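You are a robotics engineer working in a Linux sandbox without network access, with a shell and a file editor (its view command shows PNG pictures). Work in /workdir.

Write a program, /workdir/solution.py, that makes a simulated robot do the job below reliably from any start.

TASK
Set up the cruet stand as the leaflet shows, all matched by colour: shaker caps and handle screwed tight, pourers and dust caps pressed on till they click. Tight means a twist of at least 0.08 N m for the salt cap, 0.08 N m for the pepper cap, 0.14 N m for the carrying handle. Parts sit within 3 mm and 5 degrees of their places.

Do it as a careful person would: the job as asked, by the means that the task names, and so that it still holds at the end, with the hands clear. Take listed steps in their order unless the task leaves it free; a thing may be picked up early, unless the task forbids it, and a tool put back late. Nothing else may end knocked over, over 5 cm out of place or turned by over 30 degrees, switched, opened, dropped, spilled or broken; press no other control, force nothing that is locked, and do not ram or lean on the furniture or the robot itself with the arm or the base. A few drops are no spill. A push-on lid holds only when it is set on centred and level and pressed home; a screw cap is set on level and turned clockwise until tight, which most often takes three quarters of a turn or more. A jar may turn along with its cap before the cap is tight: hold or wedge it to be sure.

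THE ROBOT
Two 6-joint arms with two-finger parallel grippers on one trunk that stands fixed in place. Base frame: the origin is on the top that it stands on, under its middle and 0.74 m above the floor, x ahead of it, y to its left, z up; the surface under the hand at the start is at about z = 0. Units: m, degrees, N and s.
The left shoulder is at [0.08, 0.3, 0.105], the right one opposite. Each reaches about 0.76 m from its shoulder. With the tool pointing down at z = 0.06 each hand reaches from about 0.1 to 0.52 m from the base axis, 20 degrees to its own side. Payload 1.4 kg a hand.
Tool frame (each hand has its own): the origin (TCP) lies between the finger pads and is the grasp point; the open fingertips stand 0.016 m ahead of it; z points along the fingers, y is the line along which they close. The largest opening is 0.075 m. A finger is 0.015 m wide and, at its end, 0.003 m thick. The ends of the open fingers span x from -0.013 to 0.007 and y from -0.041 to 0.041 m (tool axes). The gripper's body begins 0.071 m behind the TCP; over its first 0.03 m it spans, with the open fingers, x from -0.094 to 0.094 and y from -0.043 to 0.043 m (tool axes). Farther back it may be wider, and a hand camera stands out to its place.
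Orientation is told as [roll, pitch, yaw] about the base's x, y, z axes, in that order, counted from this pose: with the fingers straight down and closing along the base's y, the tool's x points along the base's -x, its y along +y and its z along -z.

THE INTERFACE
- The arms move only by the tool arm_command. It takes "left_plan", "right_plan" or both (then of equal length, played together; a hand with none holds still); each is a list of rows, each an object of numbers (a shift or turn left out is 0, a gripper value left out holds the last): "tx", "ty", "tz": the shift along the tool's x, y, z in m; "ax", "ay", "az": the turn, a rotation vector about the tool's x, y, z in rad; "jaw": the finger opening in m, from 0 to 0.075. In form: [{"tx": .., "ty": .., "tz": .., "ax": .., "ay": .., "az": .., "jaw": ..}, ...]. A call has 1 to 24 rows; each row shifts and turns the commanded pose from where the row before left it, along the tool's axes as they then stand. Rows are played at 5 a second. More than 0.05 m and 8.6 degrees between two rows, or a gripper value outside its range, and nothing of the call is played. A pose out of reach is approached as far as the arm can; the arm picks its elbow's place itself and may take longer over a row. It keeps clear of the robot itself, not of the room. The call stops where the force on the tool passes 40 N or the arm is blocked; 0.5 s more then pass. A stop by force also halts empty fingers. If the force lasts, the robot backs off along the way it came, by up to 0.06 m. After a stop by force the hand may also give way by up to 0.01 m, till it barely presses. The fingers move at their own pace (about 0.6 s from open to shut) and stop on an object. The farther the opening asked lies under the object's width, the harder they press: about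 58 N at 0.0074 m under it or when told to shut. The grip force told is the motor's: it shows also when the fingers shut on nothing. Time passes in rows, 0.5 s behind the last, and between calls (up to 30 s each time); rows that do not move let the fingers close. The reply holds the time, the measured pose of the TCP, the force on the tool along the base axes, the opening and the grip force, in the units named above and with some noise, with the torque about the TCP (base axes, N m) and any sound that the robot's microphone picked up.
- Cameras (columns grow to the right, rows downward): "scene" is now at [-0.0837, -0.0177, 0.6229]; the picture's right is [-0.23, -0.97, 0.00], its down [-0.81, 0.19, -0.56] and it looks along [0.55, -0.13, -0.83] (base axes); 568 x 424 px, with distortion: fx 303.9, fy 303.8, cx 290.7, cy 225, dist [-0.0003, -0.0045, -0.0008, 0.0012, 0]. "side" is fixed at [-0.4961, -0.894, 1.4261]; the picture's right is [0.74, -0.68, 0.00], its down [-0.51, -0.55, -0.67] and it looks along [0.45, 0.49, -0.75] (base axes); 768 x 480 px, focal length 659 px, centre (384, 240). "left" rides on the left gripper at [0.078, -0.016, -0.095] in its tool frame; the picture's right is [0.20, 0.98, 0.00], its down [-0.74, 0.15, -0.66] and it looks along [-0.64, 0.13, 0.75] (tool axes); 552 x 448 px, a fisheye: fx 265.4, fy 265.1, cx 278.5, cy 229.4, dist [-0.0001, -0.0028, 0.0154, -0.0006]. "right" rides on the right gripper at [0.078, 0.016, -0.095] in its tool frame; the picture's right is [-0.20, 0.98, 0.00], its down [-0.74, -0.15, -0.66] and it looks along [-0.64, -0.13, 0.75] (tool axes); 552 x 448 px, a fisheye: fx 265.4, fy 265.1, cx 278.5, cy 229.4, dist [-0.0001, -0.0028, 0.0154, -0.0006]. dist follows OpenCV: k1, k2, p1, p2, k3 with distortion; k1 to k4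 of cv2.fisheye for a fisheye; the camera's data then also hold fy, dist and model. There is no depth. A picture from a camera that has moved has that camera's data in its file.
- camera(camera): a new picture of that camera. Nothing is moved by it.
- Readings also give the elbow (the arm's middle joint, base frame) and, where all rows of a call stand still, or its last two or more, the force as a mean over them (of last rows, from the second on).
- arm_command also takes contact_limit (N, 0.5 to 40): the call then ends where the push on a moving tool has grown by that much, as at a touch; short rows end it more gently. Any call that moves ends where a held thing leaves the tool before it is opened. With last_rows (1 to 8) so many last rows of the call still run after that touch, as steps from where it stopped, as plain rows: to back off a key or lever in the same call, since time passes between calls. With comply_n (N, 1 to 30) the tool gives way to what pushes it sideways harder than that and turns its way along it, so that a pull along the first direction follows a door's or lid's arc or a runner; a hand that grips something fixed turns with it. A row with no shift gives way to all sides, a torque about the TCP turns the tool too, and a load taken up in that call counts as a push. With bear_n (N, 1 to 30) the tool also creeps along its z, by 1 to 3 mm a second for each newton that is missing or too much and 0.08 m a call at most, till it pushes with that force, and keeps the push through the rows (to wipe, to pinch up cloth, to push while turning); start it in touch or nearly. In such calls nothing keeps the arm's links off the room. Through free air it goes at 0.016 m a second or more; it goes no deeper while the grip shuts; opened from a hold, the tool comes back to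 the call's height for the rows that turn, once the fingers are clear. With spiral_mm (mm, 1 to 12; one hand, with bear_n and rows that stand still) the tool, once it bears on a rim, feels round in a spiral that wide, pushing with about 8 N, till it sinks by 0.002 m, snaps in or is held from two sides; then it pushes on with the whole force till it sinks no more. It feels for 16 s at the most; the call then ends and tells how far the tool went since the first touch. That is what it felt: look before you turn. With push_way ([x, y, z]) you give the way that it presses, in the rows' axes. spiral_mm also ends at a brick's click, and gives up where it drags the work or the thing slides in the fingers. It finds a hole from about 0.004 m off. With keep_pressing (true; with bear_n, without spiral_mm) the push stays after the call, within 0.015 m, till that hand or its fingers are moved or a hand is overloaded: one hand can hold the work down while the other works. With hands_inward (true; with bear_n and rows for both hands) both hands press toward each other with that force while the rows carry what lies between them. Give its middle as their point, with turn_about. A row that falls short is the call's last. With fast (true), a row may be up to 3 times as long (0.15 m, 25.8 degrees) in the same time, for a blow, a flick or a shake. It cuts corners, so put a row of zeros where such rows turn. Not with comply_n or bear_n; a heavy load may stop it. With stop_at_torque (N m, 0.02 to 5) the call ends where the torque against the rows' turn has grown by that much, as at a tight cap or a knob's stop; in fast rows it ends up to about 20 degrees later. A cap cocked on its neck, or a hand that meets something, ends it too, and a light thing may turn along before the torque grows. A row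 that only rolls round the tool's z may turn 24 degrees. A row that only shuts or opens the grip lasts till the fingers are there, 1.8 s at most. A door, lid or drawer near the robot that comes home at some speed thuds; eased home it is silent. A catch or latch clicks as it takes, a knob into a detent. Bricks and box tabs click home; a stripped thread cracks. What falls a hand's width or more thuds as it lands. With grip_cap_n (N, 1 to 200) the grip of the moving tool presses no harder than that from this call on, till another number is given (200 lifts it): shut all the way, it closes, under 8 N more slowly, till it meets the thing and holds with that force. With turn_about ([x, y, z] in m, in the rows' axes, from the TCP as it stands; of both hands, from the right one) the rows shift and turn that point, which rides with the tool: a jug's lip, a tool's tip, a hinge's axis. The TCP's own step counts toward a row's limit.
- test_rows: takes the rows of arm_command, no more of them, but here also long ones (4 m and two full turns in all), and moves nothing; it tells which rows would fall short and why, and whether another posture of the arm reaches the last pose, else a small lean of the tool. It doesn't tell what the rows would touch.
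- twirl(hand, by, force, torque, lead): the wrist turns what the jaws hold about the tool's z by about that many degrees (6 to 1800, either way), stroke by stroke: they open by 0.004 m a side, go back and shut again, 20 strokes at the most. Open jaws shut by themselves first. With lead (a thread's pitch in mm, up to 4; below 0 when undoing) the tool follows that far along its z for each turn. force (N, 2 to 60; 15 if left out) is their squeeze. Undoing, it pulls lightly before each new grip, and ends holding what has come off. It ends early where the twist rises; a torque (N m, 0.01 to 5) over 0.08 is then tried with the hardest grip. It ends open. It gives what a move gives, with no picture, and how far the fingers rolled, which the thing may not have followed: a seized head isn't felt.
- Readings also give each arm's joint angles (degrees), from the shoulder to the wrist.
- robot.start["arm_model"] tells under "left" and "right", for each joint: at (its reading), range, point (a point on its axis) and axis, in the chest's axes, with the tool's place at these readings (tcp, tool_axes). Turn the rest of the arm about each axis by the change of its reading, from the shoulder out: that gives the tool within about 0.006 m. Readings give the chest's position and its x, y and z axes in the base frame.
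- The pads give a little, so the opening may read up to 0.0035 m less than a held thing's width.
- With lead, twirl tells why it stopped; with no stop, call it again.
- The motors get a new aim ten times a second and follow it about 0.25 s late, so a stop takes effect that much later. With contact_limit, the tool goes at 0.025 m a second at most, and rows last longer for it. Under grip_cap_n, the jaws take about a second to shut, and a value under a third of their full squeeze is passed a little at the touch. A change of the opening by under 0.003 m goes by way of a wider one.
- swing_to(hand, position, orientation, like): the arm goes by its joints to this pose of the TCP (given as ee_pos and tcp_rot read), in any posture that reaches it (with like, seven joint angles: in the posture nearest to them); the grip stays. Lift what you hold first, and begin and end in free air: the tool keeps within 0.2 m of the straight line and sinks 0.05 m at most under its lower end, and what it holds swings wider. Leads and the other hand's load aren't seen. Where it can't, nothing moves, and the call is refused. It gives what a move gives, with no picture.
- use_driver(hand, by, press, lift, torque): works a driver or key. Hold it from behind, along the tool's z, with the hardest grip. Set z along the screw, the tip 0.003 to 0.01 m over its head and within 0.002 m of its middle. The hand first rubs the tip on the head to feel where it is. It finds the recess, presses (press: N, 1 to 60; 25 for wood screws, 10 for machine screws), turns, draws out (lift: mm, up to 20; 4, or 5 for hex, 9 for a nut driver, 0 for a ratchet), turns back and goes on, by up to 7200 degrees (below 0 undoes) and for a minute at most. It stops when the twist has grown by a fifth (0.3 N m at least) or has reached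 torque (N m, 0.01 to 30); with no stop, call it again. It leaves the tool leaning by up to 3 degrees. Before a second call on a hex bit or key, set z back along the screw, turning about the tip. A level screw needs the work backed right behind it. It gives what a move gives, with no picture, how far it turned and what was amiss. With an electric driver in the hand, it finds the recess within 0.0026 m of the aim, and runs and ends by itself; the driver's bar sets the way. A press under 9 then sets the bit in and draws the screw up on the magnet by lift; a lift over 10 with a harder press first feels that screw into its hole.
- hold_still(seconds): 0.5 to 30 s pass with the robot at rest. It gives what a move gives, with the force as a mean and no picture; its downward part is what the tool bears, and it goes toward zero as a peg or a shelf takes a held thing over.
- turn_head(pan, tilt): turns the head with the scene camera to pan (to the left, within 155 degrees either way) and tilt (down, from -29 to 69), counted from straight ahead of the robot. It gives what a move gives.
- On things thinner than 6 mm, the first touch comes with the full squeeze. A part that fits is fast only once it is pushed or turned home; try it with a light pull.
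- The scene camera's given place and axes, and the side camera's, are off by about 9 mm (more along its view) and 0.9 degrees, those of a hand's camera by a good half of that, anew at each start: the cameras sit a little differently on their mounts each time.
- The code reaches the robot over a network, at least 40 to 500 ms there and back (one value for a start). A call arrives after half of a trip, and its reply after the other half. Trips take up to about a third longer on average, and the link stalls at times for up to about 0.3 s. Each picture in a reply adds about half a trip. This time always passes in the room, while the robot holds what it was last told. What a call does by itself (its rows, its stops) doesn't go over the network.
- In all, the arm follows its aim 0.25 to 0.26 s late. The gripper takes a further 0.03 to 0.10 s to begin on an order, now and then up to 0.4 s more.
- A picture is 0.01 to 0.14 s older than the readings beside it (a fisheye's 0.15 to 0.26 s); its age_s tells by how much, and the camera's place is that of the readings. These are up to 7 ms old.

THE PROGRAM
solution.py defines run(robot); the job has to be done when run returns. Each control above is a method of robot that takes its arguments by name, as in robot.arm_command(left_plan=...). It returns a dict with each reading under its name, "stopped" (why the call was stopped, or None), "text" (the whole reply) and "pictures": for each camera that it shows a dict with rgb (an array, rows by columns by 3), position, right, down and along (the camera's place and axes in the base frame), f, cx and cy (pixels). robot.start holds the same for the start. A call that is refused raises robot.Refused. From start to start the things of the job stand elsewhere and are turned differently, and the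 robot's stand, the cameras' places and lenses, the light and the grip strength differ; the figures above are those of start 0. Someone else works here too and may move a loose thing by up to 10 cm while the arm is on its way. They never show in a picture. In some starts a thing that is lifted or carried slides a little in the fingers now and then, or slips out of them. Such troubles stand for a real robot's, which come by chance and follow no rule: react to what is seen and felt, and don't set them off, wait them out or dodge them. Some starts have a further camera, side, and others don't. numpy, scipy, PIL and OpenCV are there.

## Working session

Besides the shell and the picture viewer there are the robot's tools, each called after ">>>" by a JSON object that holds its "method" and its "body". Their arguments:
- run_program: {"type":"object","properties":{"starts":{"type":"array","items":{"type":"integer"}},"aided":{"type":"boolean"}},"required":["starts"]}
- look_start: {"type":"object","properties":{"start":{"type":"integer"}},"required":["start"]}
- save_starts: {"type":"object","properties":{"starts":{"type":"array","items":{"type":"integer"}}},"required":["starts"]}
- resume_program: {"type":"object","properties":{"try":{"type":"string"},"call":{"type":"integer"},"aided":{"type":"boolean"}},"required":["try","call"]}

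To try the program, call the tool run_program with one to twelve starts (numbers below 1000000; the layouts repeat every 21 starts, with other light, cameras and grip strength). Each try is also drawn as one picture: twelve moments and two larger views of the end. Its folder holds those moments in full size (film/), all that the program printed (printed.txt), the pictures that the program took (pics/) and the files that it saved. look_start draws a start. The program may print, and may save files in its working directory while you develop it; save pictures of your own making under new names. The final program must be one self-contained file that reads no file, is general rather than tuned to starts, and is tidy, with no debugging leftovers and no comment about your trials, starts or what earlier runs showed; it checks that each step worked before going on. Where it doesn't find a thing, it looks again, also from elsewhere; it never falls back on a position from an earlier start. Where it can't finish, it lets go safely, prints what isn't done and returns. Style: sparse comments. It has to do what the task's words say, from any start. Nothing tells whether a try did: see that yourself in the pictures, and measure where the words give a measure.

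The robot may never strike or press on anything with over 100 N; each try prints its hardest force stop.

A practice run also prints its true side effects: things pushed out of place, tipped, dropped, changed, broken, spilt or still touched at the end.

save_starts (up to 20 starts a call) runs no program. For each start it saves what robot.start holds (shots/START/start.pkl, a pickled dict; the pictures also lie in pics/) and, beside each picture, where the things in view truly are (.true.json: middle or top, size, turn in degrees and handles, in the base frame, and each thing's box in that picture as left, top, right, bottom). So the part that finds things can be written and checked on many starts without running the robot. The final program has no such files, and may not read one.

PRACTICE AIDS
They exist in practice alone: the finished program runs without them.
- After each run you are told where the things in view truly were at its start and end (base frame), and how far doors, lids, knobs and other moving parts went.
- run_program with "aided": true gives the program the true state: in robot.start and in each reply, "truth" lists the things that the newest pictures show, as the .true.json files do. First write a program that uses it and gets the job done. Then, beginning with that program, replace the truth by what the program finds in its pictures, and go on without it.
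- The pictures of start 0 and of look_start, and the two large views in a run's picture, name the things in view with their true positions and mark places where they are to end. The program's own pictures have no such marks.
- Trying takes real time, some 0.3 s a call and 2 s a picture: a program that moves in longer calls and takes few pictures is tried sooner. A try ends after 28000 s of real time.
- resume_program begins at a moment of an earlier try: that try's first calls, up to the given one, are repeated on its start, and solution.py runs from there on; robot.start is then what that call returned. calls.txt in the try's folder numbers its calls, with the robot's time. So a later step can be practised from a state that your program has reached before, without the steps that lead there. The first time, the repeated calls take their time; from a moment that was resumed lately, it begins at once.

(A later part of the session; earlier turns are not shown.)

```bash
cd /workdir; cat src/arm.py src/bench.py
```

```text
# ---- Moving an arm

class Trouble(Exception):
    pass


def read_pose(reply, side):
    roll, pitch, yaw = reply[side + '_tcp_rot']
    return pose(reply[side + '_ee_pos'], rotz(yaw) @ roty(pitch) @ rotx(roll) @ DOWN)


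class Arm(Linkage):
    OPEN = 0.075
    STIFFNESS = vec(80, 80, 80, 10, 10, 10)
    DRAG = np.radians([0.35, 0.85, 0.85, 0.85, 0.65, 0.6])
    SAG = np.radians([0, -0.15, -0.1, 0, 0, 0])

    def __init__(self, bench, side):
        start = bench.robot.start
        chest = pose(start['chest position'], np.array(start['chest axes']).T)
        chain = Chain(start['arm_model'][side], chest)
        super().__init__(bench.belief, chain, chain.ik(read_pose(start, side))[0])
        self.bench, self.side, self.width = bench, side, start[side + '_width']
        self.outward = np.sign(chain.foot[1])
        self.lag = self.DRAG * (1, 1, 1, -1, 1, 1)
        self.aim, self.load, self.grip, self.played, self.caution = None, None, None, 0, 0.003
        self.camera = Body(self.belief)
        self.mount = inv(read_pose(start, side)) @ Picture(start['pictures'][side]).given
        self.camera.put(self.pose() @ self.mount, spread(4, 4, 0.35, 0.35), self)
        self.fingers = [Body(self.belief, finger_shape(sign), 'finger') for sign in (1, -1)]
        self.take(start)

    def take(self, reply):
        self.moved_to(self.chain.ik(read_pose(reply, self.side))[0])
        self.width, self.joints = reply[self.side + '_width'], list(reply[self.side + '_joint angles'])
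        for finger, sign in zip(self.fingers, (1, -1)):
            finger.carrier, finger.local = self, pose((0, sign * self.width / 2, 0))

    def hand_balls(self, jaw):
        finger = FINGER_BALLS + (0, jaw / 2, 0, 0)
        lens, root = self.camera.local[:3, 3] - 0.011 * self.camera.local[:3, 2], vec(-0.015, 0, -0.125)
        stalk = [(*(root + s * (lens - root)), 0.008) for s in (0.2, 0.35, 0.5, 0.65, 0.8)]
        return np.vstack([finger, finger * (1, -1, 1, 1), PALM_BALLS, stalk, (*lens, 0.019)])

    def link_balls(self, q):
        _, p, axes = self.chain.frames(q)
        back = unit(np.cross(p[..., 3, :] - p[..., 2, :], axes[..., 2, :]))
        centres = [p[..., 1, :] + s * (p[..., 2, :] - p[..., 1, :]) for s in (0.2, 0.4, 0.6, 0.8, 1)]
        centres += [p[..., 2, :] + s * (p[..., 3, :] - p[..., 2, :]) + 0.05 * (1 - s) * back for s in (0.17, 0.34, 0.5, 0.67, 0.84, 1)]
        centres += [(p[..., 3, :] + p[..., 4, :]) / 2 - 0.035 * axes[..., 4, :], p[..., 4, :] - 0.05 * axes[..., 4, :]]
        return np.stack(centres, -2), vec(45, 42, 42, 48, 55, 50, 42, 40, 38, 38, 44, 34, 34) / 1000

    def balls(self):
        hand, (centres, radii) = self.hand_balls(self.width), self.link_balls(self.posture())
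        return np.vstack([np.c_[apply(self.pose(), hand[:, :3]), hand[:, 3]], np.c_[centres, radii]])

    def freedom(self, q, jaw):
        """How far the postures are from where the robot holds the hand off its shoulder, or has the wrist right above it."""
        T, points, _ = self.chain.frames(q - self.error(self.q))
        hand = self.hand_balls(jaw)[::-1]
        hand = np.vstack([hand[:24], hand[24::3]])
        P, foot = apply(T, hand[:, :3]), self.chain.foot
        shoulder = np.stack([points[:, 1], (points[:, 1] + foot) / 2 - 0.028 * UP], 1)
        low = (FOOTING.distance(P.reshape(-1, 3) - foot).reshape(len(q), -1) - hand[:, 3]).min(1) - 0.025
        room = np.minimum(low, ball_gap(P, hand[:, 3], shoulder, vec(0.048, 0.048))) - self.caution
        return np.minimum(room, norm((points[:, 4] - foot)[:, :2], axis=1) - 0.03)

    def call(self, name, **arguments):
        reply = self.bench.call(name, **arguments)
        self.caution += 0.002 * ("robot's body" in reply['text'])
        if reply['stopped'] or 'out of reach' in reply['text']:
            self.aim = None
        if self.load and self.width < 0.002:
            raise Trouble(f'the {self.load.name} slipped out of the fingers')
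        return reply

    def anchor(self):
        """Rows count from the commanded pose, which creeps and which only a swing sets to a known value."""
        T = self.chain.fk(self.chain.limited(self.q + self.bias(self.q)))
        R = T[:3, :3] @ DOWN
        angles = np.degrees([np.arctan2(R[2, 1], R[2, 2]), -np.arcsin(R[2, 0]), np.arctan2(R[1, 0], R[0, 0])])
        try:
            self.bench.call('swing_to', hand=self.side, position=T[:3, 3].tolist(), orientation=angles.tolist(), like=self.joints)
        except Trouble:
            T = self.chain.fk(self.q)
        self.aim, self.played = T, 0

    def play(self, commands, push=0.0):
        if self.aim is None or self.played > 12 and not push:
            self.anchor()
        rows, self.played = [], self.played + 1
        for T in self.chain.fk(self.chain.limited(np.array(commands))):
            distance, angle = gap(self.aim, T)
            for left in range(int(max(distance / 0.049, angle / 8.5)) + 1, 0, -1):
                step = between(self.aim, T, 1 / left)
                E = inv(self.aim) @ step
                rows.append(dict(zip(('tx', 'ty', 'tz', 'ax', 'ay', 'az'), np.r_[E[:3, 3], logm(E[:3, :3])].tolist())))
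                self.aim = step
        for k in range(0, len(rows), 24):
            reply = self.call('arm_command', **{self.side + '_plan': rows[k:k + 24]})
            if self.aim is None:
                break
        return reply

    def bias(self, q, push=0.0, at=None):
        """How far the joints must be commanded ahead to bear the load and to press down with push at a tool point."""
        T = self.chain.fk(q)
        torque = np.zeros(6)
        if self.load:
            torque += self.load.weight * self.chain.jacobian(q, apply(T @ self.load.local, self.load.shape.middle))[2]
        if push:
            torque -= push * self.chain.jacobian(q, apply(T, at))[2]
        return self.SAG + torque / self.STIFFNESS

    def commands(self, postures, push=0.0, at=None):
        readings = np.array([q - self.error(q) for q in postures])
        moving = np.clip(np.diff([self.q, *readings], axis=0) / np.radians(0.15), -1, 1)
        return [q + self.DRAG * m + self.bias(q, push, at) for q, m in zip(readings, moving)]

    def pace(self, path, speed):
        """The path cut into rows, gently started and ended."""
        T = self.chain.fk(path)
        steps = [max(gap(a, b)[0] / 0.04, gap(a, b)[1] / 7, np.degrees(np.abs(d).max()) / 10) for a, b, d in zip(T, T[1:], np.diff(path, axis=0))]
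        done = np.r_[0, np.cumsum(steps)] + 1e-9 * np.arange(len(path))
        count = int(done[-1] / speed) + 3
        rate = np.minimum(np.minimum(np.arange(count), np.arange(count)[::-1]) + 1, 3) / 3
        return np.stack([np.interp(np.cumsum(rate) / rate.sum() * done[-1], done, joint) for joint in path.T], 1)

    def follow(self, paths, speed=1.0, push=0.0, at=None):
        commands = self.commands(np.vstack([self.pace(path, speed) for path in paths]), push, at)
        return self.play(commands + commands[-1:], push)

    def solve(self, T):
        q, margin = self.chain.ik(T)
        if margin < 0:
            raise Trouble(f'the {self.side} hand cannot reach there')
        return q

    def eased(self, goals):
        """Postures for those of the goals that can be reached, with the tool leaned outward as little as that takes."""
        found = []
        for T in goals:
            axis = np.cross(unit((T[:3, 3] - self.chain.foot) * (1, 1, 0)), UP)
            q, margins = self.chain.ik(pose(T[:3, 3], [expm(axis * np.radians(a)) @ T[:3, :3] for a in range(0, 70, 2)]))
            found += list(q[margins > 1.5][:1])
        return found

    def lifted(self, q, dz):
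        """The posture in which the shoulder alone has raised the load by dz."""
        foot = apply(self.chain.fk(q), self.load.local[:3, 3])
        return q + np.eye(6)[1] * dz / self.chain.jacobian(q, foot)[2, 1]

    def line(self, goal, start=None):
        start = self.pose() if start is None else start
        path, margins = self.chain.ik(np.array([between(start, goal, s) for s in np.linspace(0, 1, 9)]))
        if margins[1:].min() < min(0.3, margins[0]):
            raise Trouble(f'the {self.side} hand cannot reach there')
        return path

    def glide(self, goal, speed=0.3, **options):
        return self.follow([self.line(goal)], speed, **options)

    def pass_through(self, goals, speed):
        postures = self.eased(goals)
        if postures:
            self.follow([np.array([self.posture(), *postures])], speed)

    def relax(self):
        self.play([self.q + self.bias(self.q)])

    def set_jaw(self, jaw, force=200):
        self.call('arm_command', **{self.side + '_plan': [{'jaw': float(min(jaw, self.OPEN))}]}, grip_cap_n=force)

    def settle(self, goal, at, tolerance=0.0005):
        """Work the joints past their friction until the tool point at is level with where the goal posture has it."""
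        goal = goal - self.error(goal)
        J = self.chain.jacobian(goal, apply(self.chain.fk(goal), at))
        way = vec(1, 1, 1, -1, 1, 1)
        lag, moving, wanted = self.lag, np.ones(6, bool), goal
        for _ in range(7):
            rest = self.q + self.bias(self.q)
            end = np.where(moving, wanted + self.bias(goal) + lag, rest)
            back = np.where(moving, end - way * (2 * self.DRAG + np.radians(0.8)), rest)
            self.play([back] * 3 + [back + (end - back) * s for s in (1 / 3, 2 / 3, 1, 1)])
            lag[:] = np.clip(lag + 0.7 * moving * np.clip(wanted - self.q, -0.01, 0.01), -0.028, 0.028)
            miss = (goal - self.q) * (1, 0, 1, 1, 1, 1)
            off = J[:2] @ miss
            if np.degrees(norm(J[3:] @ miss)) > 1.2:
                moving, wanted = np.ones(6, bool), goal
            elif norm(off) < tolerance:
                break
            else:
                fix = np.zeros(6)
                fix[3:5] = np.linalg.lstsq(J[:2, 3:5], off, rcond=0.1)[0]
                moving, wanted = np.abs(fix) * norm(J[:2], axis=0) > 0.6 * tolerance, self.q + fix
            tolerance *= 1.07
        return norm(off)


# ---- The robot at its table: looking, and finding free ways

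class Bench:
    CEILING = 0.235

    def __init__(self, robot):
        self.robot, self.belief, self.arms = robot, Belief(), []
        self.arms = [Arm(self, side) for side in ('left', 'right')]
        self.head = Body(self.belief)
        self.board = Body(self.belief, board_shape(), 'board')
        self.things, self.views = [], []
        self.keep_high, self.clicks = True, 0
        self.random = np.random.default_rng(0)

    def call(self, name, **arguments):
        try:
            reply = getattr(self.robot, name)(**arguments)
        except self.robot.Refused as refusal:
            raise Trouble(f'{name} was refused: {refusal}') from None
        self.clicks += any(word in str(reply.get('heard')) for word in ('snap', 'click'))
        for arm in self.arms:
            arm.take(reply)
        return reply

    def other(self, arm):
        return self.arms[arm is self.arms[0]]

    def scene(self):
        return [body for body in [self.board] + self.things if body.local is not None]

    def on_board(self, P, margin=0.0):
        return np.all(np.abs(apply(inv(self.board.pose()), P)[..., :2]) < vec(0.165, 0.43) - margin, -1)

    def resting(self, shape, R, point):
        """The pose of a shape that is turned by R and let down on the board or the table, its middle over the point."""
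        T = pose(point - R @ shape.middle, R)
        P = apply(T, shape.corners)
        return raised(T, np.max(self.board.pose()[2, 3] + BOARD_TOP * self.on_board(P) - P[:, 2]))

    def turn_head(self, pan, tilt):
        self.call('turn_head', pan=pan, tilt=tilt)
        self.head.local = None

    def views_from(self, *arms):
        """New pictures from the hands' cameras and, for None, from the head's."""
        time.sleep(0.35)
        pictures = []
        for arm in arms:
            name = arm.side if arm else 'scene'
            pictures.append(Picture(self.robot.camera(camera=name)['pictures'][name]))
            if arm:
                arm.moved_to(arm.chain.ik(pictures[-1].given @ inv(arm.mount))[0])
            elif self.head.local is None:
                self.head.put(pictures[-1].given, spread(7, 8, 0.7, 0.7))
        return [self.view(picture, arm) for picture, arm in zip(pictures, arms)]

    def view(self, picture, arm):
        shapes = [(PALM, a.pose()) for a in self.arms] + [(f.shape, f.pose()) for a in self.arms for f in a.fingers]
        balls = []
        for a in self.arms:
            rest = a.balls()[2 * len(FINGER_BALLS) + len(PALM_BALLS):]
            balls += [rest[6:] if a is arm else rest + (0, 0, 0, 0.002), [(*(a.chain.foot - (0, 0, z)), 0.058) for z in (0, 0.06)]]
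        return View(picture, arm.camera if arm else self.head, shapes, np.vstack(balls))

    def look(self, *cameras, thing=None, guesses=()):
        """Correct the estimate by new pictures. Of the guesses at where a thing has got to, the one that fits best is taken."""
        views = self.views_from(*cameras)
        before, best = self.belief.save(), None
        for guess in (None, *guesses):
            self.belief.restore(before)
            if guess:
                thing.put(*guess)
            sightings = self.agree(views)
            score = quality([s for s in sightings if s.body is thing])
            if best is None or score > best[0] + 0.03:
                best = score, sightings, self.belief.save()
            trace('      guess', thing and thing.name, '%.2f' % score, level=2)
            if best[0] > 0.7:
                break
        self.belief.restore(best[2])
        self.keep(views)
        return best[1]

    def agree(self, views):
        """Align with the views; where one does not fit, doubt the arm that took it and then leave it out."""
        before = self.belief.save()
        for doubt in (0.6, 2.0, None):
            sightings = self.belief.align(views, self.scene(), self.scene())
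            poor = [v for v in views if quality([s for s in sightings if s.view is v]) < 0.36]
            if not poor:
                return sightings
            self.belief.restore(before)
            for view in poor if doubt else ():
                (view.camera.carrier or view.camera).loosen(spread(4, 4, 1, 1) * doubt)
        views = [v for v in views if v not in poor]
        return self.belief.align(views, self.scene(), self.scene())

    def keep(self, views):
        for view in views:
            view.freeze(self.board)
        self.views = (self.views + views)[-8:]

    def clearance(self, arm, q, jaw, moved=(), spare=(), others=True, load=True):
        """Least distance of the arm at each posture from everything, and the same with some grace for what may be near."""
        hand, (links, link_radii), T = arm.hand_balls(jaw), arm.link_balls(q), arm.chain.fk(q)
        if arm.load and load:
            hand = np.vstack([np.c_[apply(arm.load.local, arm.load.skin), np.zeros(len(arm.load.skin))], hand])
        P = np.concatenate([apply(T, hand[:, :3]), links], 1)
        radii = np.r_[hand[:, 3], link_radii]
        hard = P[..., 2] - radii
        hard[:, :len(hand)] -= self.CEILING * self.keep_high
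        soft = hard + 0.012
        poses = dict(moved)
        obstacles = [(b.shape, poses.get(b, b.pose()), b in spare or b is self.board) for b in self.scene() if b in poses or not b.rides_on(arm)]
        obstacles += [(MAST, np.eye(4), False)] + [(PEDESTAL, pose(a.chain.foot), False) for a in self.arms]
        for shape, M, near in obstacles:
            L = (P - M[:3, 3]) @ M[:3, :3]
            close = np.all((L > shape.low - 0.03 - radii[:, None]) & (L < shape.high + 0.03 + radii[:, None]), -1)
            if shape is PEDESTAL and np.allclose(M[:3, 3], arm.chain.foot):
                close[:, len(hand):] = False
            d = shape.distance(L[close]) - np.broadcast_to(radii, close.shape)[close]
            hard[close], soft[close] = np.minimum(hard[close], d), np.minimum(soft[close], d + 0.008 * near)
        rest = [(P[:, :len(hand):3], radii[:len(hand):3], links[:, :8], link_radii[:8]),
                (P[:, len(hand) - 1:len(hand)], radii[len(hand) - 1:len(hand)], links[:, :9], link_radii[:9])]
        if others:
            balls = self.other(arm).balls()
            big = radii > 0.0065
            balls = np.vstack([balls[:2 * len(FINGER_BALLS):5], balls[2 * len(FINGER_BALLS):]])
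            some = big | (np.arange(len(radii)) % 4 == 0)
            rest.append((P[:, some], radii[some] + 0.012, balls[None, :, :3], balls[:, 3]))
        apart, freedom = np.min([ball_gap(*pair) for pair in rest], 0).clip(max=0.03), arm.freedom(q, jaw)
        return np.min([hard.min(1), apart, freedom], 0), np.min([soft.min(1), apart, freedom + 0.008], 0)

    def exits(self, arm, q):
        """Postures above and behind q, by which a way may leave it or reach it."""
        T = arm.chain.fk(q)
        back = unit((arm.chain.foot - T[:3, 3]) * (1, 1, 0))
        shifts = [rise * UP + retreat * back for rise in (0.03, 0.06, 0.1, 0.15, 0.2) for retreat in (0, 0.06, 0.12)]
        return arm.eased([pose(shift) @ T for shift in shifts + [-0.05 * T[:3, 2], 0.05 * back]])

    def route(self, arm, goal, widening=0.2):
        """The shortest way to the goal posture, through a net of postures, that keeps clear of everything."""
        ends, jaw = np.array([arm.posture(), goal]), arm.width
        tips, room = arm.chain.fk(ends)[:, :3, 3], self.clearance(arm, ends, jaw)[0]
        most_tilt = arm.load and tilt_of(arm.chain.fk(ends) @ arm.load.local).max() + 27

        def free(q):
            T = arm.chain.fk(q)
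            away = norm(T[:, None, :3, 3] - tips, axis=2) + 0.1 * np.abs(q[:, None] - ends).max(2)
            clear = self.clearance(arm, q, jaw)[0] >= np.minimum((np.minimum(room, 0.012) - 0.002 + widening * away).min(1), 0.02)
            return clear & (tilt_of(T @ arm.load.local) <= most_tilt) if arm.load else clear

        share = self.random.uniform(-0.2, 1.2, (120, 1))
        high = ends[0] + share * (goal - ends[0]) + self.random.normal(0, 0.25, (120, 6))
        high[:, 1:4] = np.radians(self.random.uniform((-50, 50, 10), (25, 125, 85), (120, 3)))
        stops = np.vstack([*self.exits(arm, ends[0]), *self.exits(arm, goal), high[arm.chain.margin(high) > 5]])
        stops = np.vstack([ends, stops[free(stops)][:70]])
        P = arm.chain.fk(stops)[:, :3, 3]
        lengths = norm(P[:, None] - P, axis=2) + 0.05 * np.abs(stops[:, None] - stops).sum(2) + 0.03
        legs = {}
        for _ in range(500):
            before, way, here = dijkstra(lengths, indices=1, return_predecessors=True)[1], [], 0
            while here != 1:
                there = before[here]
                if there < 0:
                    return self.route(arm, goal, widening / 3) if widening > 0.03 else None
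                if (here, there) not in legs:
                    steps = np.abs(stops[there] - stops[here]) @ vec(0.5, 0.5, 0.5, 0.3, 0.2, 0.12) / 0.012
                    legs[here, there] = np.linspace(stops[here], stops[there], 3 + int(steps))
                    if not (free(legs[here, there][1::6]).all() and free(legs[here, there]).all()):
                        lengths[here, there] = lengths[there, here] = 0
                        break
                way.append(legs[here, there])
                here = there
            else:
                return way
        return None

    def open_to(self, arm, jaw):
        if abs(jaw - arm.width) > 0.003:
            if self.clearance(arm, arm.posture()[None], jaw)[0][0] < 0.003:
                self.rise(arm)
            arm.set_jaw(jaw)

    def travel(self, arm, goal, insist=True):
        """Go to the goal posture; if there is no way, get the other arm out of it."""
        paths, other = self.route(arm, goal), self.other(arm)
        if paths is None and insist and not other.grip and not self.parked(other):
            self.travel(other, self.rest_posture(other), False)
            paths = self.route(arm, goal)
        if paths is None:
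            raise Trouble(f'the {arm.side} arm finds no free way')
        self.drive(arm, paths)

    def drive(self, arm, paths):
        arm.follow(paths, 0.7 if arm.load else 1.0)
        if np.degrees(np.abs(arm.posture() - paths[-1][-1]).max()) > 3.5:
            raise Trouble(f'the {arm.side} arm was stopped on its way')

    def rise(self, arm):
        """Straight up until the fingers are above everything that may stand on the table."""
        T = arm.pose()
        arm.pass_through([raised(T, dz) for dz in np.arange(0.02, self.CEILING + 0.06 - T[2, 3], 0.02)], 1.0)

    def rest_posture(self, arm):
        return np.radians([20 * arm.outward, -32, 78, 92, 0, 0])

    def parked(self, arm):
        return np.degrees(np.abs(arm.posture() - self.rest_posture(arm)).max()) < 8

    def park(self, arm):
        if not self.parked(arm):
            self.travel(arm, self.rest_posture(arm))

    def viewpoints(self, arm, points, distance, elevation, through=(), unlike=()):
        """The best postures from which the hand's camera sees the points, about that far and that steeply."""
        n, target, random, other = 12000, points.mean(0), self.random, self.other(arm)
        shapes = [(b.shape, inv(b.pose())) for b in self.scene() + other.fingers if b not in through] + [(PALM, inv(other.pose()))]
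        own = [(f.shape, pose((0, -sign * arm.OPEN / 2, 0))) for f, sign in zip(arm.fingers, (1, -1))] + [(PALM, np.eye(4))]
        links = other.balls()[2 * len(FINGER_BALLS) + len(PALM_BALLS):]

        def rank(q):
            T = arm.chain.fk(q)
            eyes, P = apply(T, arm.camera.local[:3, 3]), apply(inv(T), points)
            rays, way = unit(apply(inv(arm.camera.local), P)), unit(target - eyes)
            hidden = (rays[..., 2] < 0.58) | (np.abs(rays[..., 1]) > 0.71)
            for shape, M in own:
                hidden |= shape.hides(apply(M, arm.camera.local[:3, 3]), apply(M, P.reshape(-1, 3)), 0.003).reshape(hidden.shape)
            for k, point in enumerate(points):
                hidden[:, k] |= passes(point, eyes, links[:, :3], links[:, 3])
                for shape, M in shapes:
                    hidden[:, k] |= shape.hides(apply(M, point), apply(M, eyes))
            cost = 6 * hidden.mean(1) + 2.5 * np.abs(np.log(norm(target - eyes, axis=1) / distance)) + 0.15 * np.abs(q - arm.posture()).sum(1)
            cost += ((np.degrees(np.arcsin(-way[:, 2])) - elevation) / 22) ** 2 + 4 * (1 - rays.mean(1) @ vec(0, -0.26, 0.966))
            for eye in unlike:
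                cost += 4 * (way @ unit(target - eye)) ** 2
            best = np.argsort(cost)[:250]
            return q[best[self.clearance(arm, q[best], arm.OPEN)[0] > 0.018]]

        R = rotz(random.uniform(0, 360, n)) @ roty(90 + np.clip(elevation + random.normal(0, 15, n), 8, 88)) @ rotz(random.uniform(0, 360, n))
        eyes = target - R[..., 2] * distance * random.uniform(0.9, 1.8, (n, 1))
        q, margins = arm.chain.ik(pose(eyes, R @ roty(random.uniform(-35, 35, n)) @ rotx(random.uniform(-40, 5, n))) @ inv(arm.camera.local))
        q = q[margins > 5][:1200]
        for step in (6, 3, 0):
            q = rank(q)[:20] if len(q) else q
            if len(q) and step:
                near = np.repeat(q, 400 // len(q), 0)
                near += np.radians(step) * random.normal(size=near.shape)
                q = np.vstack([q, near[arm.chain.margin(near) > 5]])
        return q

    def peer(self, arm, points, distance, elevation, **wishes):
        self.open_to(arm, arm.OPEN)
        for farther in (1, 1.2, 1.5):
            for q in self.viewpoints(arm, points, distance * farther, elevation, **wishes)[:1]:
                paths = self.route(arm, q)
                if paths:
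                    self.drive(arm, paths)
                    return True
            trace('   no viewpoint', arm.side, farther)
        return False


def ball_gap(A, a, B, b):
    square = np.sum(A * A, -1)[:, :, None] + np.sum(B * B, -1)[:, None] - 2 * A @ np.swapaxes(B, 1, 2)
    return (np.sqrt(np.maximum(square, 0)) - a[:, None] - b).min((1, 2))


def around(point, radius, height=0.0):
    return point + np.vstack([circle(radius, z, n=6) for z in (-height, height)] + [np.zeros(3)])
```

```bash
cd /workdir; cat src/things.py src/plan.py
```

```text
# ---- The parts, the ways to hold them and their seats

class Grip:
    """The part's axis, at a height, runs between the pads so far ahead of the TCP; the hand leans from that axis.
    Flats repeat with a period and square up when gripped. In mm and degrees."""

    def __init__(self, height, lean, cost, width, period=0, ahead=13, span=None):
        self.lean, self.cost, self.period = lean, cost, period
        self.height, self.width, self.ahead, self.span = vec(height, width, ahead, span or width) / 1000

    def tools(self, azimuths):
        return tool_pose(self.height * UP, np.asarray(azimuths, float), self.lean) @ pose(-self.ahead * UP)

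    def azimuths(self):
        return np.arange(0, 360, self.period or 15)

    def opening(self, spare):
        return min(self.span + spare, Arm.OPEN)


def grips(heights, leans, best, *rest, cost=0.0, **options):
    return [Grip(h, lean, cost + 0.3 * k + abs(lean - best) / 50, *rest, **options) for k, h in enumerate(heights) for lean in leans]


STEEP = (-40, -30, -15, 0, 10, 20, 30, 40, 50)
ASKEW = (-135, -125, -110, -90, -70, -55, 60, 75, 90, 110, 125, 135, 150, 180, -150)
KINDS = {
    'shaker': (shaker_shape, grips((28, 34), STEEP, 10, 38, 90) + grips((30,), ASKEW, 90, 38, 90, 5, cost=2), 1.0, 40),
    'cruet': (cruet_shape, grips((55, 66), STEEP, 10, 46, 90) + grips((55,), ASKEW, 90, 46, 90, 5, cost=2), 1.5, 45),
    'cap': (cap_shape, grips((6, 8), STEEP, 10, 35) + grips((8,), ASKEW, 90, 35, ahead=12, cost=2), 0.1, 25),
    'pourer': (pourer_shape, grips((19, 21), STEEP, 10, 26) + grips((20,), ASKEW, 90, 26, ahead=11, cost=2), 0.1, 25),
    'dust cap': (dust_cap_shape, grips((8, 11), STEEP, 10, 15) + grips((11,), ASKEW, 90, 15, cost=2), 0.0, 20),
    'handle': (handle_shape, grips((100, 85), (60, 70, 80, 90), 70, 7.8, ahead=9) + grips((100, 80, 65, 50), (70, 80, 90, -90), 70, 7.8, cost=1)
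               + grips((176,), range(-30, 71, 10), 30, 6, 180, 0, 52, cost=1), 0.8, 50)}

SEATED_GRIPS = {'cap': grips((6,), (0, 10, 20, 30), 10, 35), 'pourer': grips((31,), STEEP, 10, 10.7, span=26),
                'handle': grips((105, 95), (70, 80), 75, 7.8, ahead=5, span=14)}
RING_GRIPS = grips((176,), (20, 30, 40, 50, 60), 30, 6, 180, -4, 52)


class Thing(Body):
    def __init__(self, belief, name, kind, colour):
        make, self.grips, self.weight, self.squeeze = KINDS[kind]
        super().__init__(belief, make(colour), name)
        self.kind, self.colour, self.tried = kind, colour, []
        self.symmetry = {'shaker': 90, 'cruet': 90, 'handle': 180}.get(kind, 0)
        rings = [circle(half[0], z, middle, 8) if is_round else rectangle(*half[:2], z, middle)
                 for middle, half, is_round in self.shape.blocks
                 for z in np.linspace(middle[2] - half[2], middle[2] + half[2], 2 + int(half[2] / 0.01))]
        self.skin = np.vstack(rings)

    def attitudes(self, step):
        """The turns in which it can rest: upright first, then on its side and on its head."""
        side = rotx(92) if self.kind == 'handle' else roty(90)
        upright = [rotz(yaw) for yaw in range(0, self.symmetry or 1, step)]
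        return upright + [rotz(yaw) @ side for yaw in range(0, 360, step)] + [roty(180)] * ('cap' in self.kind)


class Seat:
    """Where a part belongs on its host, how deep it goes in and how high it rests until it is fastened, in mm."""

    def __init__(self, thing, host, at, depth, rest=0, pitch=0, snaps=False):
        self.thing, self.host, self.local = thing, host, pose(np.divide(at, 1000))
        self.depth, self.rest, self.pitch = vec(depth, rest, pitch) / 1000
        self.snaps, self.done = snaps, False

    def pose(self):
        return self.host.pose() @ self.local

    def miss(self):
        """Where the part is, counted from its seat."""
        return inv(self.pose()) @ self.thing.pose()

    def height(self):
        return self.miss()[2, 3]

    def level(self, height=None):
        """The pose on the seat's axis at a height, by default the part's own, turned as the part is."""
        M = self.miss()
        yaw = yaw_of(M) - (wrap(yaw_of(M), 90) if self.thing.symmetry == 90 else 0)
        return self.pose() @ pose((M[2, 3] if height is None else height) * UP, rotz(yaw))

    def entered(self):
        if self.thing.local is None or self.host.local is None:
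            return False
        M = self.miss()
        return -0.003 < M[2, 3] < self.depth - 0.002 and norm(M[:2, 3]) < 0.003 and tilt_of(M) < 8


# ---- Choosing a grasp

STANDOFF = 0.04
SPARE = 0.019


def backed(T, distance):
    return T @ pose(-distance * UP)


def rotation(deg):
    return pose(R=rotz(deg))


def rate(bench, arm, thing, T, holds, jaw, lift):
    """The cost of holding the thing at pose T by each of the holds; inf where that can't be done."""
    tools = T @ holds
    q, margins = arm.chain.ik(np.stack([tools, backed(tools, STANDOFF), raised(tools, lift)]))
    cost = np.full(len(tools), np.inf)
    ok = np.flatnonzero((margins[0] > 3) & (margins.min(0) > 2))
    if len(ok):
        there = bench.clearance(arm, q[:2, ok].reshape(-1, 6), jaw, {thing: T}, [thing], False, False)
        above = bench.clearance(arm, q[2, ok], jaw, {thing: raised(T, lift)}, [thing], False, False)
        hard, soft = [np.minimum(a.reshape(2, -1).min(0), b) for a, b in zip(there, above)]
        strain = 1.5 * ramp(margins.min(0)[ok], 10, 2) + 0.3 * np.abs(q[0, ok, 4]) + 0.15 * np.abs(q[0, ok, 5])
        cost[ok] = np.where(hard > 0.0008, strain + 4 * ramp(soft, 0.016, 0.002) ** 2, np.inf)
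    return cost


def best_hold(bench, arm, grip, thing, T, spare, lift):
    """The least cost of holding the thing at pose T by the grip, and that hold in the thing's frame."""
    azimuths = grip.azimuths()
    if grip.period == 180:
        azimuths = np.add.outer(azimuths, (0, -20, 20, -35, 35)).ravel()
    elif not grip.period:
        azimuths = azimuths + np.degrees(np.arctan2(T[2, 1], T[2, 0]))
    cost = rate(bench, arm, thing, T, grip.tools(azimuths), grip.opening(spare), lift)
    cost += np.abs(wrap(azimuths, grip.period)) / 30 if grip.period else 0
    return cost.min() + 3 * ramp(norm(T[:2, 3] - arm.chain.foot[:2]), 0.5, 0.8), grip.tools(azimuths[cost.argmin()])


def best_spin(bench, arm, T, lift):
    """How the held thing is best turned about its axis to be set down at T."""
    thing = arm.load
    flat = thing.symmetry == 90 or thing.symmetry == 180 and tilt_of(T) > 45
    spins = rotation(np.arange(0, 360, thing.symmetry if flat else 7.5))
    cost = rate(bench, arm, thing, T, spins @ inv(thing.local), arm.grip.opening(0.012), lift)
    if cost.min() == np.inf:
        raise Trouble(f'the {thing.name} cannot be set down as it is held')
    return spins[cost.argmin()]


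def ways_to_hold(bench, thing, grips):
    ways = [(grip.cost + 1.5 * thing.tried.count((arm, grip)), arm, grip) for arm in bench.arms for grip in grips]
    return sorted(ways, key=lambda way: way[0])


def plan_grasp(bench, thing, grips, goal=None, lift=0.0):
    """The cheapest arm, grip and hold by which to take the thing and, if there is a goal, to set it down there."""
    best = (np.inf,)
    for cost, arm, grip in ways_to_hold(bench, thing, grips):
        if cost < best[0]:
            pick, hold = best_hold(bench, arm, grip, thing, thing.pose(), SPARE, 0.03)
            cost += pick
            if cost < best[0] and goal is not None:
                cost += best_hold(bench, arm, grip, thing, goal, 0.012, lift)[0]
            if cost < best[0]:
                best = cost, arm, grip, hold
    return best[1:]


def free_places(bench, thing):
    """Poses in which the thing can rest on the board: for each way of lying, the freest place before each arm."""
    spots = np.c_[grid(0.39, 0.03), np.zeros(27 ** 2)]
    spots = apply(bench.board.pose(), spots[(np.abs(spots[:, 0] + 0.02) < 0.11) & (np.abs(spots[:, 1]) > 0.1)])
    for R in thing.attitudes(30):
        poses = np.array([bench.resting(thing.shape, R, spot) for spot in spots])
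        P = apply(poses, thing.skin).reshape(-1, 3)
        room = [b.shape.distance(apply(inv(b.pose()), P)) for b in bench.things if b is not thing and b.local is not None]
        room += [norm((P - apply(bench.board.pose(), vec(x, y, 0) / 1000))[:, :2], axis=1) - 0.016 for x, y in HOLDERS]
        room = np.where(bench.on_board(P, 0.015), np.min(room, 0), -1).reshape(len(spots), -1).min(1)
        for arm in bench.arms:
            worth = np.minimum(room, 0.07) - 0.15 * np.abs(norm(spots[:, :2] - arm.chain.foot[:2], axis=1) - 0.3)
            worth[np.sign(spots[:, 1] - bench.board.pose()[1, 3]) != arm.outward] = -1
            if room[worth.argmax()] > 0.02:
                yield poses[worth.argmax()]


def plan_regrasp(bench, thing, goal, lift):
    """The first of the cheapest series of moves, by way of free places, that gets the thing to the goal."""
    ways, places = ways_to_hold(bench, thing, thing.grips), list(free_places(bench, thing))
    own = np.array([way[0] for way in ways]) + 4

    def costs(T, spare=SPARE, height=0.03):
        return np.array([best_hold(bench, arm, grip, thing, T, spare, height)[0] for _, arm, grip in ways])

    there, last = np.array([costs(T) for T in places]).reshape(-1, len(ways)), costs(goal, 0.012, lift)
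    onward = last
    for _ in range(3):
        total = there + (there + own + onward).min(1, keepdims=True)
        onward = np.minimum(last, total.min(0, initial=np.inf))
    total = total + own + costs(thing.pose())
    if total.min(initial=np.inf) == np.inf:
        raise Trouble(f'the {thing.name} cannot be grasped where it lies')
    place, way = np.unravel_index(total.argmin(), total.shape)
    _, arm, grip = ways[way]
    return arm, grip, best_hold(bench, arm, grip, thing, thing.pose(), SPARE, 0.03)[1], places[place]


def plan_stroke(bench, seat, grips):
    """The arm, grip and tool pose (from the seat, at no height) that begin the longest clockwise stroke, and its angle."""
    best = (0,)
    for cost, arm, grip in ways_to_hold(bench, seat.thing, grips):
        holds = grip.tools(yaw_of(seat.miss()) * bool(grip.period) - np.arange(0, 360, 10))
        costs = np.tile(rate(bench, arm, seat.thing, seat.level(), inv(rotation(yaw_of(seat.miss()))) @ holds, grip.opening(SPARE), 0.0), 2)
        for start in (0, 1, 17, 18, 19, 35) if grip.period else range(36):
            run = costs[start:start + (5 if grip.period else 20)]
            count = np.argmin(np.r_[run < 4.5, False])
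            worth = count > 1 and 10 + count - 2 * cost - 2 * run[:count].mean() - abs(wrap(start, 18)) * bool(grip.period)
            if worth > best[0]:
                best = worth, arm, grip, holds[start], 10 * (count - 1)
    if len(best) == 1:
        raise Trouble(f'there is no room to turn the {seat.thing.name}')
    return best[1:]
```

```bash
cd /workdir; cat src/job.py
```

```text
# ---- The job

IN_HAND = np.r_[0.001, 0.0002, 0.001, np.radians([0.3, 2, 0.3])]
HOVER = 0.010


class Job:
    def __init__(self, robot):
        self.bench = bench = Bench(robot)
        self.belief = belief = bench.belief
        self.base = base = Body(belief, base_shape(), 'base')
        steps = [[] for _ in range(5)]
        for side, spice, tint, liquid, hue in ((1, 'salt', BLUE, 'oil', GREEN), (-1, 'pepper', DARK, 'vinegar', RED)):
            shaker, cap = [Thing(belief, f'{spice} {kind}', kind, tint) for kind in ('shaker', 'cap')]
            cruet, pourer, dust_cap = [Thing(belief, f'{liquid} {kind}', kind, hue) for kind in ('cruet', 'pourer', 'dust cap')]
            steps[0].append(Seat(shaker, base, (-40, 58 * side, 10), 18))
            steps[1].append(Seat(cap, shaker, (0, 0, 57.3), 12.7, rest=8, pitch=3))
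            steps[2].append(Seat(cruet, base, (36, 58 * side, 10), 18))
            steps[3].append(Seat(pourer, cruet, (0, 0, 104), 14, snaps=True))
            steps[4].append(Seat(dust_cap, pourer, (0, 0, 41), 13, snaps=True))
        handle = Thing(belief, 'carrying handle', 'handle', METAL)
        self.seats = sum(steps, []) + [Seat(handle, base, (0, 0, 28), 12, rest=4.5, pitch=1)]
        bench.things = [base] + [seat.thing for seat in self.seats]
        self.finder = Finder(bench, base, self.seats)
        self.origin, self.clicks = None, 0

    def prepare(self):
        bench = self.bench
        for arm, view in zip(bench.arms, bench.views_from(*bench.arms)):
            view.shapes = []
            self.belief.align([view], arm.fingers, [])
        self.clear_hands()

    def clear_hands(self):
        for arm in self.bench.arms:
            if not self.bench.parked(arm):
                self.bench.rise(arm)
        for arm in self.bench.arms:
            self.bench.park(arm)

    def complete(self, seat):
        self.clicks = self.bench.clicks
        for attempt in range(7):
            try:
                if attempt:
                    self.recover()
                trace('==', seat.thing.name)
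                if not seat.entered():
                    self.insert(self.fetch(seat), seat)
                (self.screw if seat.pitch else self.press)(seat)
                seat.done = True
                trace('DONE', seat=seat)
                return
            except Trouble as trouble:
                print(f'{seat.thing.name}: {trouble}')
                trace('TROUBLE', str(trouble))

    def recover(self):
        self.empty_hands()
        self.clear_hands()
        self.finder.update()

    def empty_hands(self):
        for arm in self.bench.arms:
            if arm.load and arm.width > 0.002:
                try:
                    self.put_down(arm, self.origin)
                except Trouble as trouble:
                    print(trouble)
            if arm.load:
                arm.load.local = arm.load = None
            if arm.grip:
                self.release(arm)

    def sees(self, thing, *cameras, guesses=()):
        sightings = self.bench.look(*cameras, thing=thing, guesses=guesses)
        trace('      sees', thing.name, [(round(s.support, 2), round(s.filled, 2), round(s.share, 2)) for s in sightings if s.body is thing], level=2)
        return any(plausible(s) for s in sightings if s.body is thing)

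    def expect(self, thing, *cameras, guesses=()):
        if not self.sees(thing, *cameras, guesses=guesses):
            raise Trouble(f'the {thing.name} is not seen where it should be')

    # Grasping

    def reach_for(self, arm, thing, grip, goal, tolerance):
        """Bring the open fingers round the thing; goal() is the tool's pose by the latest estimate."""
        bench, shift = self.bench, np.zeros(3)
        bench.open_to(arm, grip.opening(SPARE))
        bench.travel(arm, arm.solve(backed(goal(), STANDOFF)))
        arm.grip = grip
        self.expect(thing, arm)
        for attempt in range(6):
            T = pose(shift) @ goal()
            arm.follow([arm.line(backed(T, 0.015)), arm.line(T, backed(T, 0.015))], 0.3)
            self.expect(thing, arm)
            miss = (inv(arm.pose()) @ goal())[:3, 3]
            trace('reach miss', miss * 1000)
            if np.all(np.abs(miss) < vec(*tolerance) / 1000 * (1 + attempt / 8)):
                return
            shift += 0.6 * arm.pose()[:3, :3] @ miss
        raise Trouble(f'the fingers do not come to rest round the {thing.name}')

    def close_on(self, arm, thing, squeeze):
        arm.set_jaw(0, squeeze)
        trace('width', arm.width * 1000, arm.grip.width * 1000)
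        if not -0.0045 < arm.width - arm.grip.width < 0.003:
            raise Trouble(f'the {thing.name} is not well between the fingers')

    def attach(self, arm, thing):
        """Take it that the closing fingers have centred the thing and squared it up."""
        grip, L = arm.grip, inv(arm.pose()) @ thing.pose()
        contact = apply(L, (grip.height + 0.005) * UP) * (1, 0, 1)
        axis = unit(L[:3, 2] * (1, 0, 1))
        R = expm(np.cross(L[:3, 2], axis)) @ L[:3, :3]
        if grip.period:
            R = R @ rotz(wrap(np.degrees(np.arctan2(-R[1, 0], R[1, 1])), grip.period))
        thing.put(arm.pose() @ pose(contact - (grip.height + 0.005) * axis, R), np.r_[0.0015, 0.0006, 0.0015, np.radians([1, 2, 1])], arm)
        arm.load = thing

    def pick(self, arm, thing, grip, hold):
        bench = self.bench
        trace('pick', arm.side, grip.lean, grip.height * 1000)
        thing.tried.append((arm, grip))
        bench.park(bench.other(arm))
        above = [q for q in bench.exits(arm, arm.solve(thing.pose() @ hold)) if arm.chain.fk(q)[2, 3] > thing.centre()[2] + 0.11]
        above = [q for q in above if bench.clearance(arm, q[None], arm.OPEN)[0][0] > 0.02]
        if above:
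            bench.open_to(arm, arm.OPEN)
            bench.travel(arm, above[0])
            self.expect(thing, arm, None)
        self.reach_for(arm, thing, grip, lambda: thing.pose() @ hold, (2.2, 3.5, 1.8) if thing.weight < 0.5 else (3, 4, 3))
        self.close_on(arm, thing, thing.squeeze)
        self.origin = thing.pose()
        self.attach(arm, thing)
        arm.glide(raised(arm.pose(), 0.03))
        self.check_hold(arm)

    def check_hold(self, arm, *others):
        thing = arm.load
        thing.loosen(IN_HAND)
        down = unit(-arm.pose()[2, :3] * (1, 0, 1))
        guesses = [(arm.pose() @ pose(slide * down) @ thing.local, 4 * IN_HAND, arm) for slide in (0.005, 0.015, 0.025)]
        before = thing.local
        self.expect(thing, arm, *others, guesses=guesses)
        trace('   hold changed', 1000 * (apply(thing.local, thing.shape.middle) - apply(before, thing.shape.middle)), gap(before, thing.local)[1], level=1)

    def detach(self, arm, T, sigma, host):
        arm.load.put(T, sigma, host)
        arm.load = None

    def release(self, arm):
        arm.relax()
        arm.set_jaw(max(arm.grip.opening(0.014), arm.width))
        arm.grip = None
        arm.pass_through([backed(arm.pose(), STANDOFF * k / 5) for k in range(1, 6)], 0.5)

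    def put_down(self, arm, T):
        bench, thing = self.bench, arm.load
        T = T @ best_spin(bench, arm, T, 0.03)
        bench.travel(arm, arm.solve(raised(T, 0.03) @ inv(thing.local)))
        self.check_hold(arm)
        arm.glide(raised(T, -0.002) @ inv(thing.local), 0.12, push=1, at=apply(thing.local, thing.shape.middle))
        self.detach(arm, bench.resting(thing.shape, T[:3, :3], thing.centre()), spread(3, 0.5, 1, 5), bench.board)
        self.release(arm)
        self.expect(thing, arm, None)

    def fetch(self, seat):
        bench, thing, lift = self.bench, seat.thing, seat.depth + 0.02
        for _ in range(5):
            if thing.local is None or seat.host.local is None:
                raise Trouble(f'the {thing.name} or its seat has not been found')
            plan = plan_grasp(bench, thing, thing.grips, seat.pose(), lift)
            arm, grip, hold, *place = plan or plan_regrasp(bench, thing, seat.pose(), lift)
            self.pick(arm, thing, grip, hold)
            if not place:
                return arm
            self.put_down(arm, place[0])
        raise Trouble(f'the {thing.name} cannot be turned upright')

    # Fitting

    def watch(self, arm, points, unlike=()):
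        """The cameras besides the arm's own that show the points; the other hand is brought to look from the side."""
        other, through = self.bench.other(arm), [b for b in self.bench.things if b.local is not None and b.shape.distance(apply(inv(b.pose()), points)).min() < 0.003]
        return [other] if self.bench.peer(other, points, 0.15, 22, through=through, unlike=[arm.camera.pose()[:3, 3], *unlike]) else [None]

    def jostled(self, body):
        while body is not self.bench.board:
            body.loosen(spread(1, 0.05, 0.02, 0.7) if body is self.base else spread(0.3, 0.1, 0.1, 1.5))
            body = body.carrier

    def insert(self, arm, seat):
        bench, thing, eyes = self.bench, seat.thing, []
        spin = best_spin(bench, arm, seat.pose(), seat.depth + 0.02)

        def posture(height, shift=(0, 0)):
            return arm.solve(seat.pose() @ pose((*shift, height)) @ spin @ inv(thing.local))

        bench.travel(arm, posture(seat.depth + 0.03))
        self.check_hold(arm)
        self.expect(seat.host, arm, None)
        for attempt in range(9):
            if attempt % 3 == 0:
                arm.follow([np.array([arm.posture(), posture(seat.depth + 0.02)])], 0.2)
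                mouth = apply(seat.pose(), (seat.depth + 0.01) * UP)
                cameras = self.watch(arm, around(mouth, 0.8 * thing.shape.blocks[0][1][0], 0.013), eyes)
                eyes = [bench.other(arm).camera.pose()[:3, 3]]
                self.check_hold(arm, *cameras)
            shift = bench.random.normal(0, 0.0006, 2) * (attempt > 1)
            for again in range(5):
                arm.settle(arm.lifted(posture(seat.depth, shift), HOVER), thing.local[:3, 3])
                self.check_hold(arm, *cameras)
                entry = arm.chain.fk(arm.lifted(arm.posture(), seat.depth - seat.height())) @ thing.local
                miss = inv(seat.pose() @ pose((*shift, 0))) @ entry
                trace('entry miss', miss[:2, 3] * 1000, 'tilt %.1f yaw %.1f' % (tilt_of(miss), yaw_of(miss @ inv(spin))), 'h %.1f' % (1000 * (seat.height() - seat.depth)), seat=seat)
                if norm(miss[:2, 3]) < 0.0009 + 0.0002 * again:
                    break
            arm.follow([np.array([arm.posture(), arm.lifted(arm.posture(), seat.depth - 0.008 - seat.height())])], 0.06)
            trace('in 8', seat=seat)
            arm.follow([np.array([arm.posture(), posture(seat.rest - 0.001)])], 0.06, push=1.5, at=thing.local[:3, 3])
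            self.jostled(seat.host)
            self.check_hold(arm, *cameras)
            trace('down', seat=seat)
            if seat.entered():
                return self.leave(arm, seat, cameras)
            arm.glide(raised(arm.pose(), seat.depth + 0.02 - min(seat.height(), seat.depth)), 0.15)
        raise Trouble(f'the {thing.name} does not go in')

    def leave(self, arm, seat, cameras):
        thing, held = seat.thing, seat.thing.pose()
        if seat.snaps:
            self.push(arm, seat, (5, 9))
        self.detach(arm, seat.level(seat.rest), spread(0.5, 1, 0.4, 2), seat.host)
        if seat.pitch:
            self.turn(arm, seat, 60, 30)
        self.release(arm)
        self.jostled(seat.host)
        self.expect(thing, arm, *cameras, guesses=[(held, spread(1.5, 3, 2, 3), seat.host)])
        trace('released', seat=seat)
        if not seat.entered():
            raise Trouble(f'the {thing.name} has not stayed on its seat')

    def push(self, arm, seat, forces):
        for force in forces:
            if seat.snaps and self.bench.clicks > self.clicks:
                break
            reply = arm.glide(raised(arm.pose(), -0.002), push=force, at=apply(inv(arm.pose()), seat.pose()[:3, 3]))
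            trace('push', force, vec(*reply[arm.side + '_wrist_force']), seat=seat)
            if reply['stopped']:
                break

    def press(self, seat):
        bench, thing = self.bench, seat.thing
        for most in (12, 18, 24, None):
            if seat.height() < 0.0025 and tilt_of(seat.miss()) < 4 and (bench.clicks > self.clicks or not seat.snaps):
                return
            plan = most and plan_grasp(bench, thing, SEATED_GRIPS.get(thing.kind, thing.grips))
            if not plan:
                raise Trouble(f'the {thing.name} does not go home')
            arm, grip, hold = plan
            thing.tried.append((arm, grip))
            bench.park(bench.other(arm))
            self.reach_for(arm, thing, grip, lambda: thing.pose() @ hold, (2.5, 3.5, 2))
            self.close_on(arm, thing, 45)
            self.push(arm, seat, np.linspace(3, most if seat.snaps else most / 3, 4))
            self.release(arm)
            self.jostled(thing)
            self.expect(thing, arm, guesses=[(seat.level(0), spread(0.5, 1, 0.4, 2), seat.host)])

    def turn(self, arm, seat, angle, step):
        """Turn the gripped part clockwise in steps. True once the wrist is held back in two steps running."""
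        bench, thing, frame = self.bench, seat.thing, seat.level()
        angles = np.arange(0, angle + 1, 5.0)
        path, margins = arm.chain.ik(frame @ pose(np.outer(-seat.pitch * angles / 360, UP), rotz(-angles)) @ inv(frame) @ arm.pose())
        room = bench.clearance(arm, path, arm.grip.opening(0.014), spare=[thing])[0]
        last = np.argmin(np.r_[(margins > 1.5) & (room > min(room[0], 0.004) - 0.003), False]) - 1
        at, held, turned = 0, 0, 0
        while at < last and held < 2:
            goal = min(at + (1 if held else step // 5), last)
            reply = arm.follow([path[at:goal + 1]], 0.8, push=3, at=apply(inv(arm.pose()), frame[:3, 3]))
            lag = -np.degrees(logm(arm.chain.fk(path[goal])[:3, :3] @ arm.pose()[:3, :3].T))[2]
            at, held, turned = goal, (held + 1) * (lag > 1.6), angles[goal]
            trace('turn', turned, 'lag', lag, 'M', reply[arm.side + '_torque'][2], 'w', arm.width * 1000, seat=seat)
            if reply['stopped']:
                break
        sunk = min(seat.pitch * turned / 360, seat.height())
        thing.put(seat.level(seat.height() - sunk) @ rotation(-turned), spread(0.3, 1, 0.3, 4), seat.host)
        self.jostled(seat.host)
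        return held > 1

    def stroke(self, seat, grips, squeeze, step):
        arm, grip, hold, angle = plan_stroke(self.bench, seat, grips)
        trace('stroke', arm.side, grip.lean, grip.height * 1000, angle)
        if self.bench.other(arm) not in self.watchers:
            self.bench.park(self.bench.other(arm))
        self.reach_for(arm, seat.thing, grip, lambda: seat.pose() @ pose(seat.height() * UP) @ hold, (3.5, 5, 3))
        self.close_on(arm, seat.thing, squeeze)
        tight = self.turn(arm, seat, angle, step)
        self.release(arm)
        return arm, tight

    def screw(self, seat):
        thing, self.watchers = seat.thing, []
        if thing.kind == 'handle':
            return self.screw_handle(seat)
        for count in range(12):
            arm, tight = self.stroke(seat, SEATED_GRIPS['cap'], 24 + 4 * max(count - 6, 0), 30)
            thing.loosen(spread(0, 2 * tight, 0, 0))
            self.expect(thing, arm)
            trace('stroke done', tight, seat=seat)
            if tight and seat.height() < 0.0025:
                return
        raise Trouble(f'the {thing.name} does not get tight')

    def screw_handle(self, seat):
        """Spin the handle by its rod for as long as the ring follows, then tighten it by the ring."""
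        thing, stalled = seat.thing, False
        for count in range(40):
            before = yaw_of(seat.miss())
            arm, tight = self.stroke(seat, RING_GRIPS, 16, 5) if stalled else self.stroke(seat, SEATED_GRIPS['handle'], 35, 60)
            if not self.watchers:
                self.watchers = self.watch(arm, around(apply(thing.pose(), 0.176 * UP), 0.012, 0.02))
            stroke = (before - yaw_of(seat.miss())) % 360
            guesses = [(seat.level() @ rotation(back), spread(0.3, 1, 0.3, 8), seat.host) for back in np.arange(stroke, 8, -20)]
            self.expect(thing, arm, *self.watchers, guesses=guesses)
            followed = wrap(before - yaw_of(seat.miss()) - stroke / 2, 180) + stroke / 2
            trace('stroke done', tight, 'by', stroke, 'followed', followed, seat=seat)
            if stalled and tight and seat.height() < 0.0025:
                return
            if stalled or followed < stroke / 2:
                stalled, self.watchers = not stalled or tight, []
        raise Trouble(f'the {thing.name} does not get tight')
```

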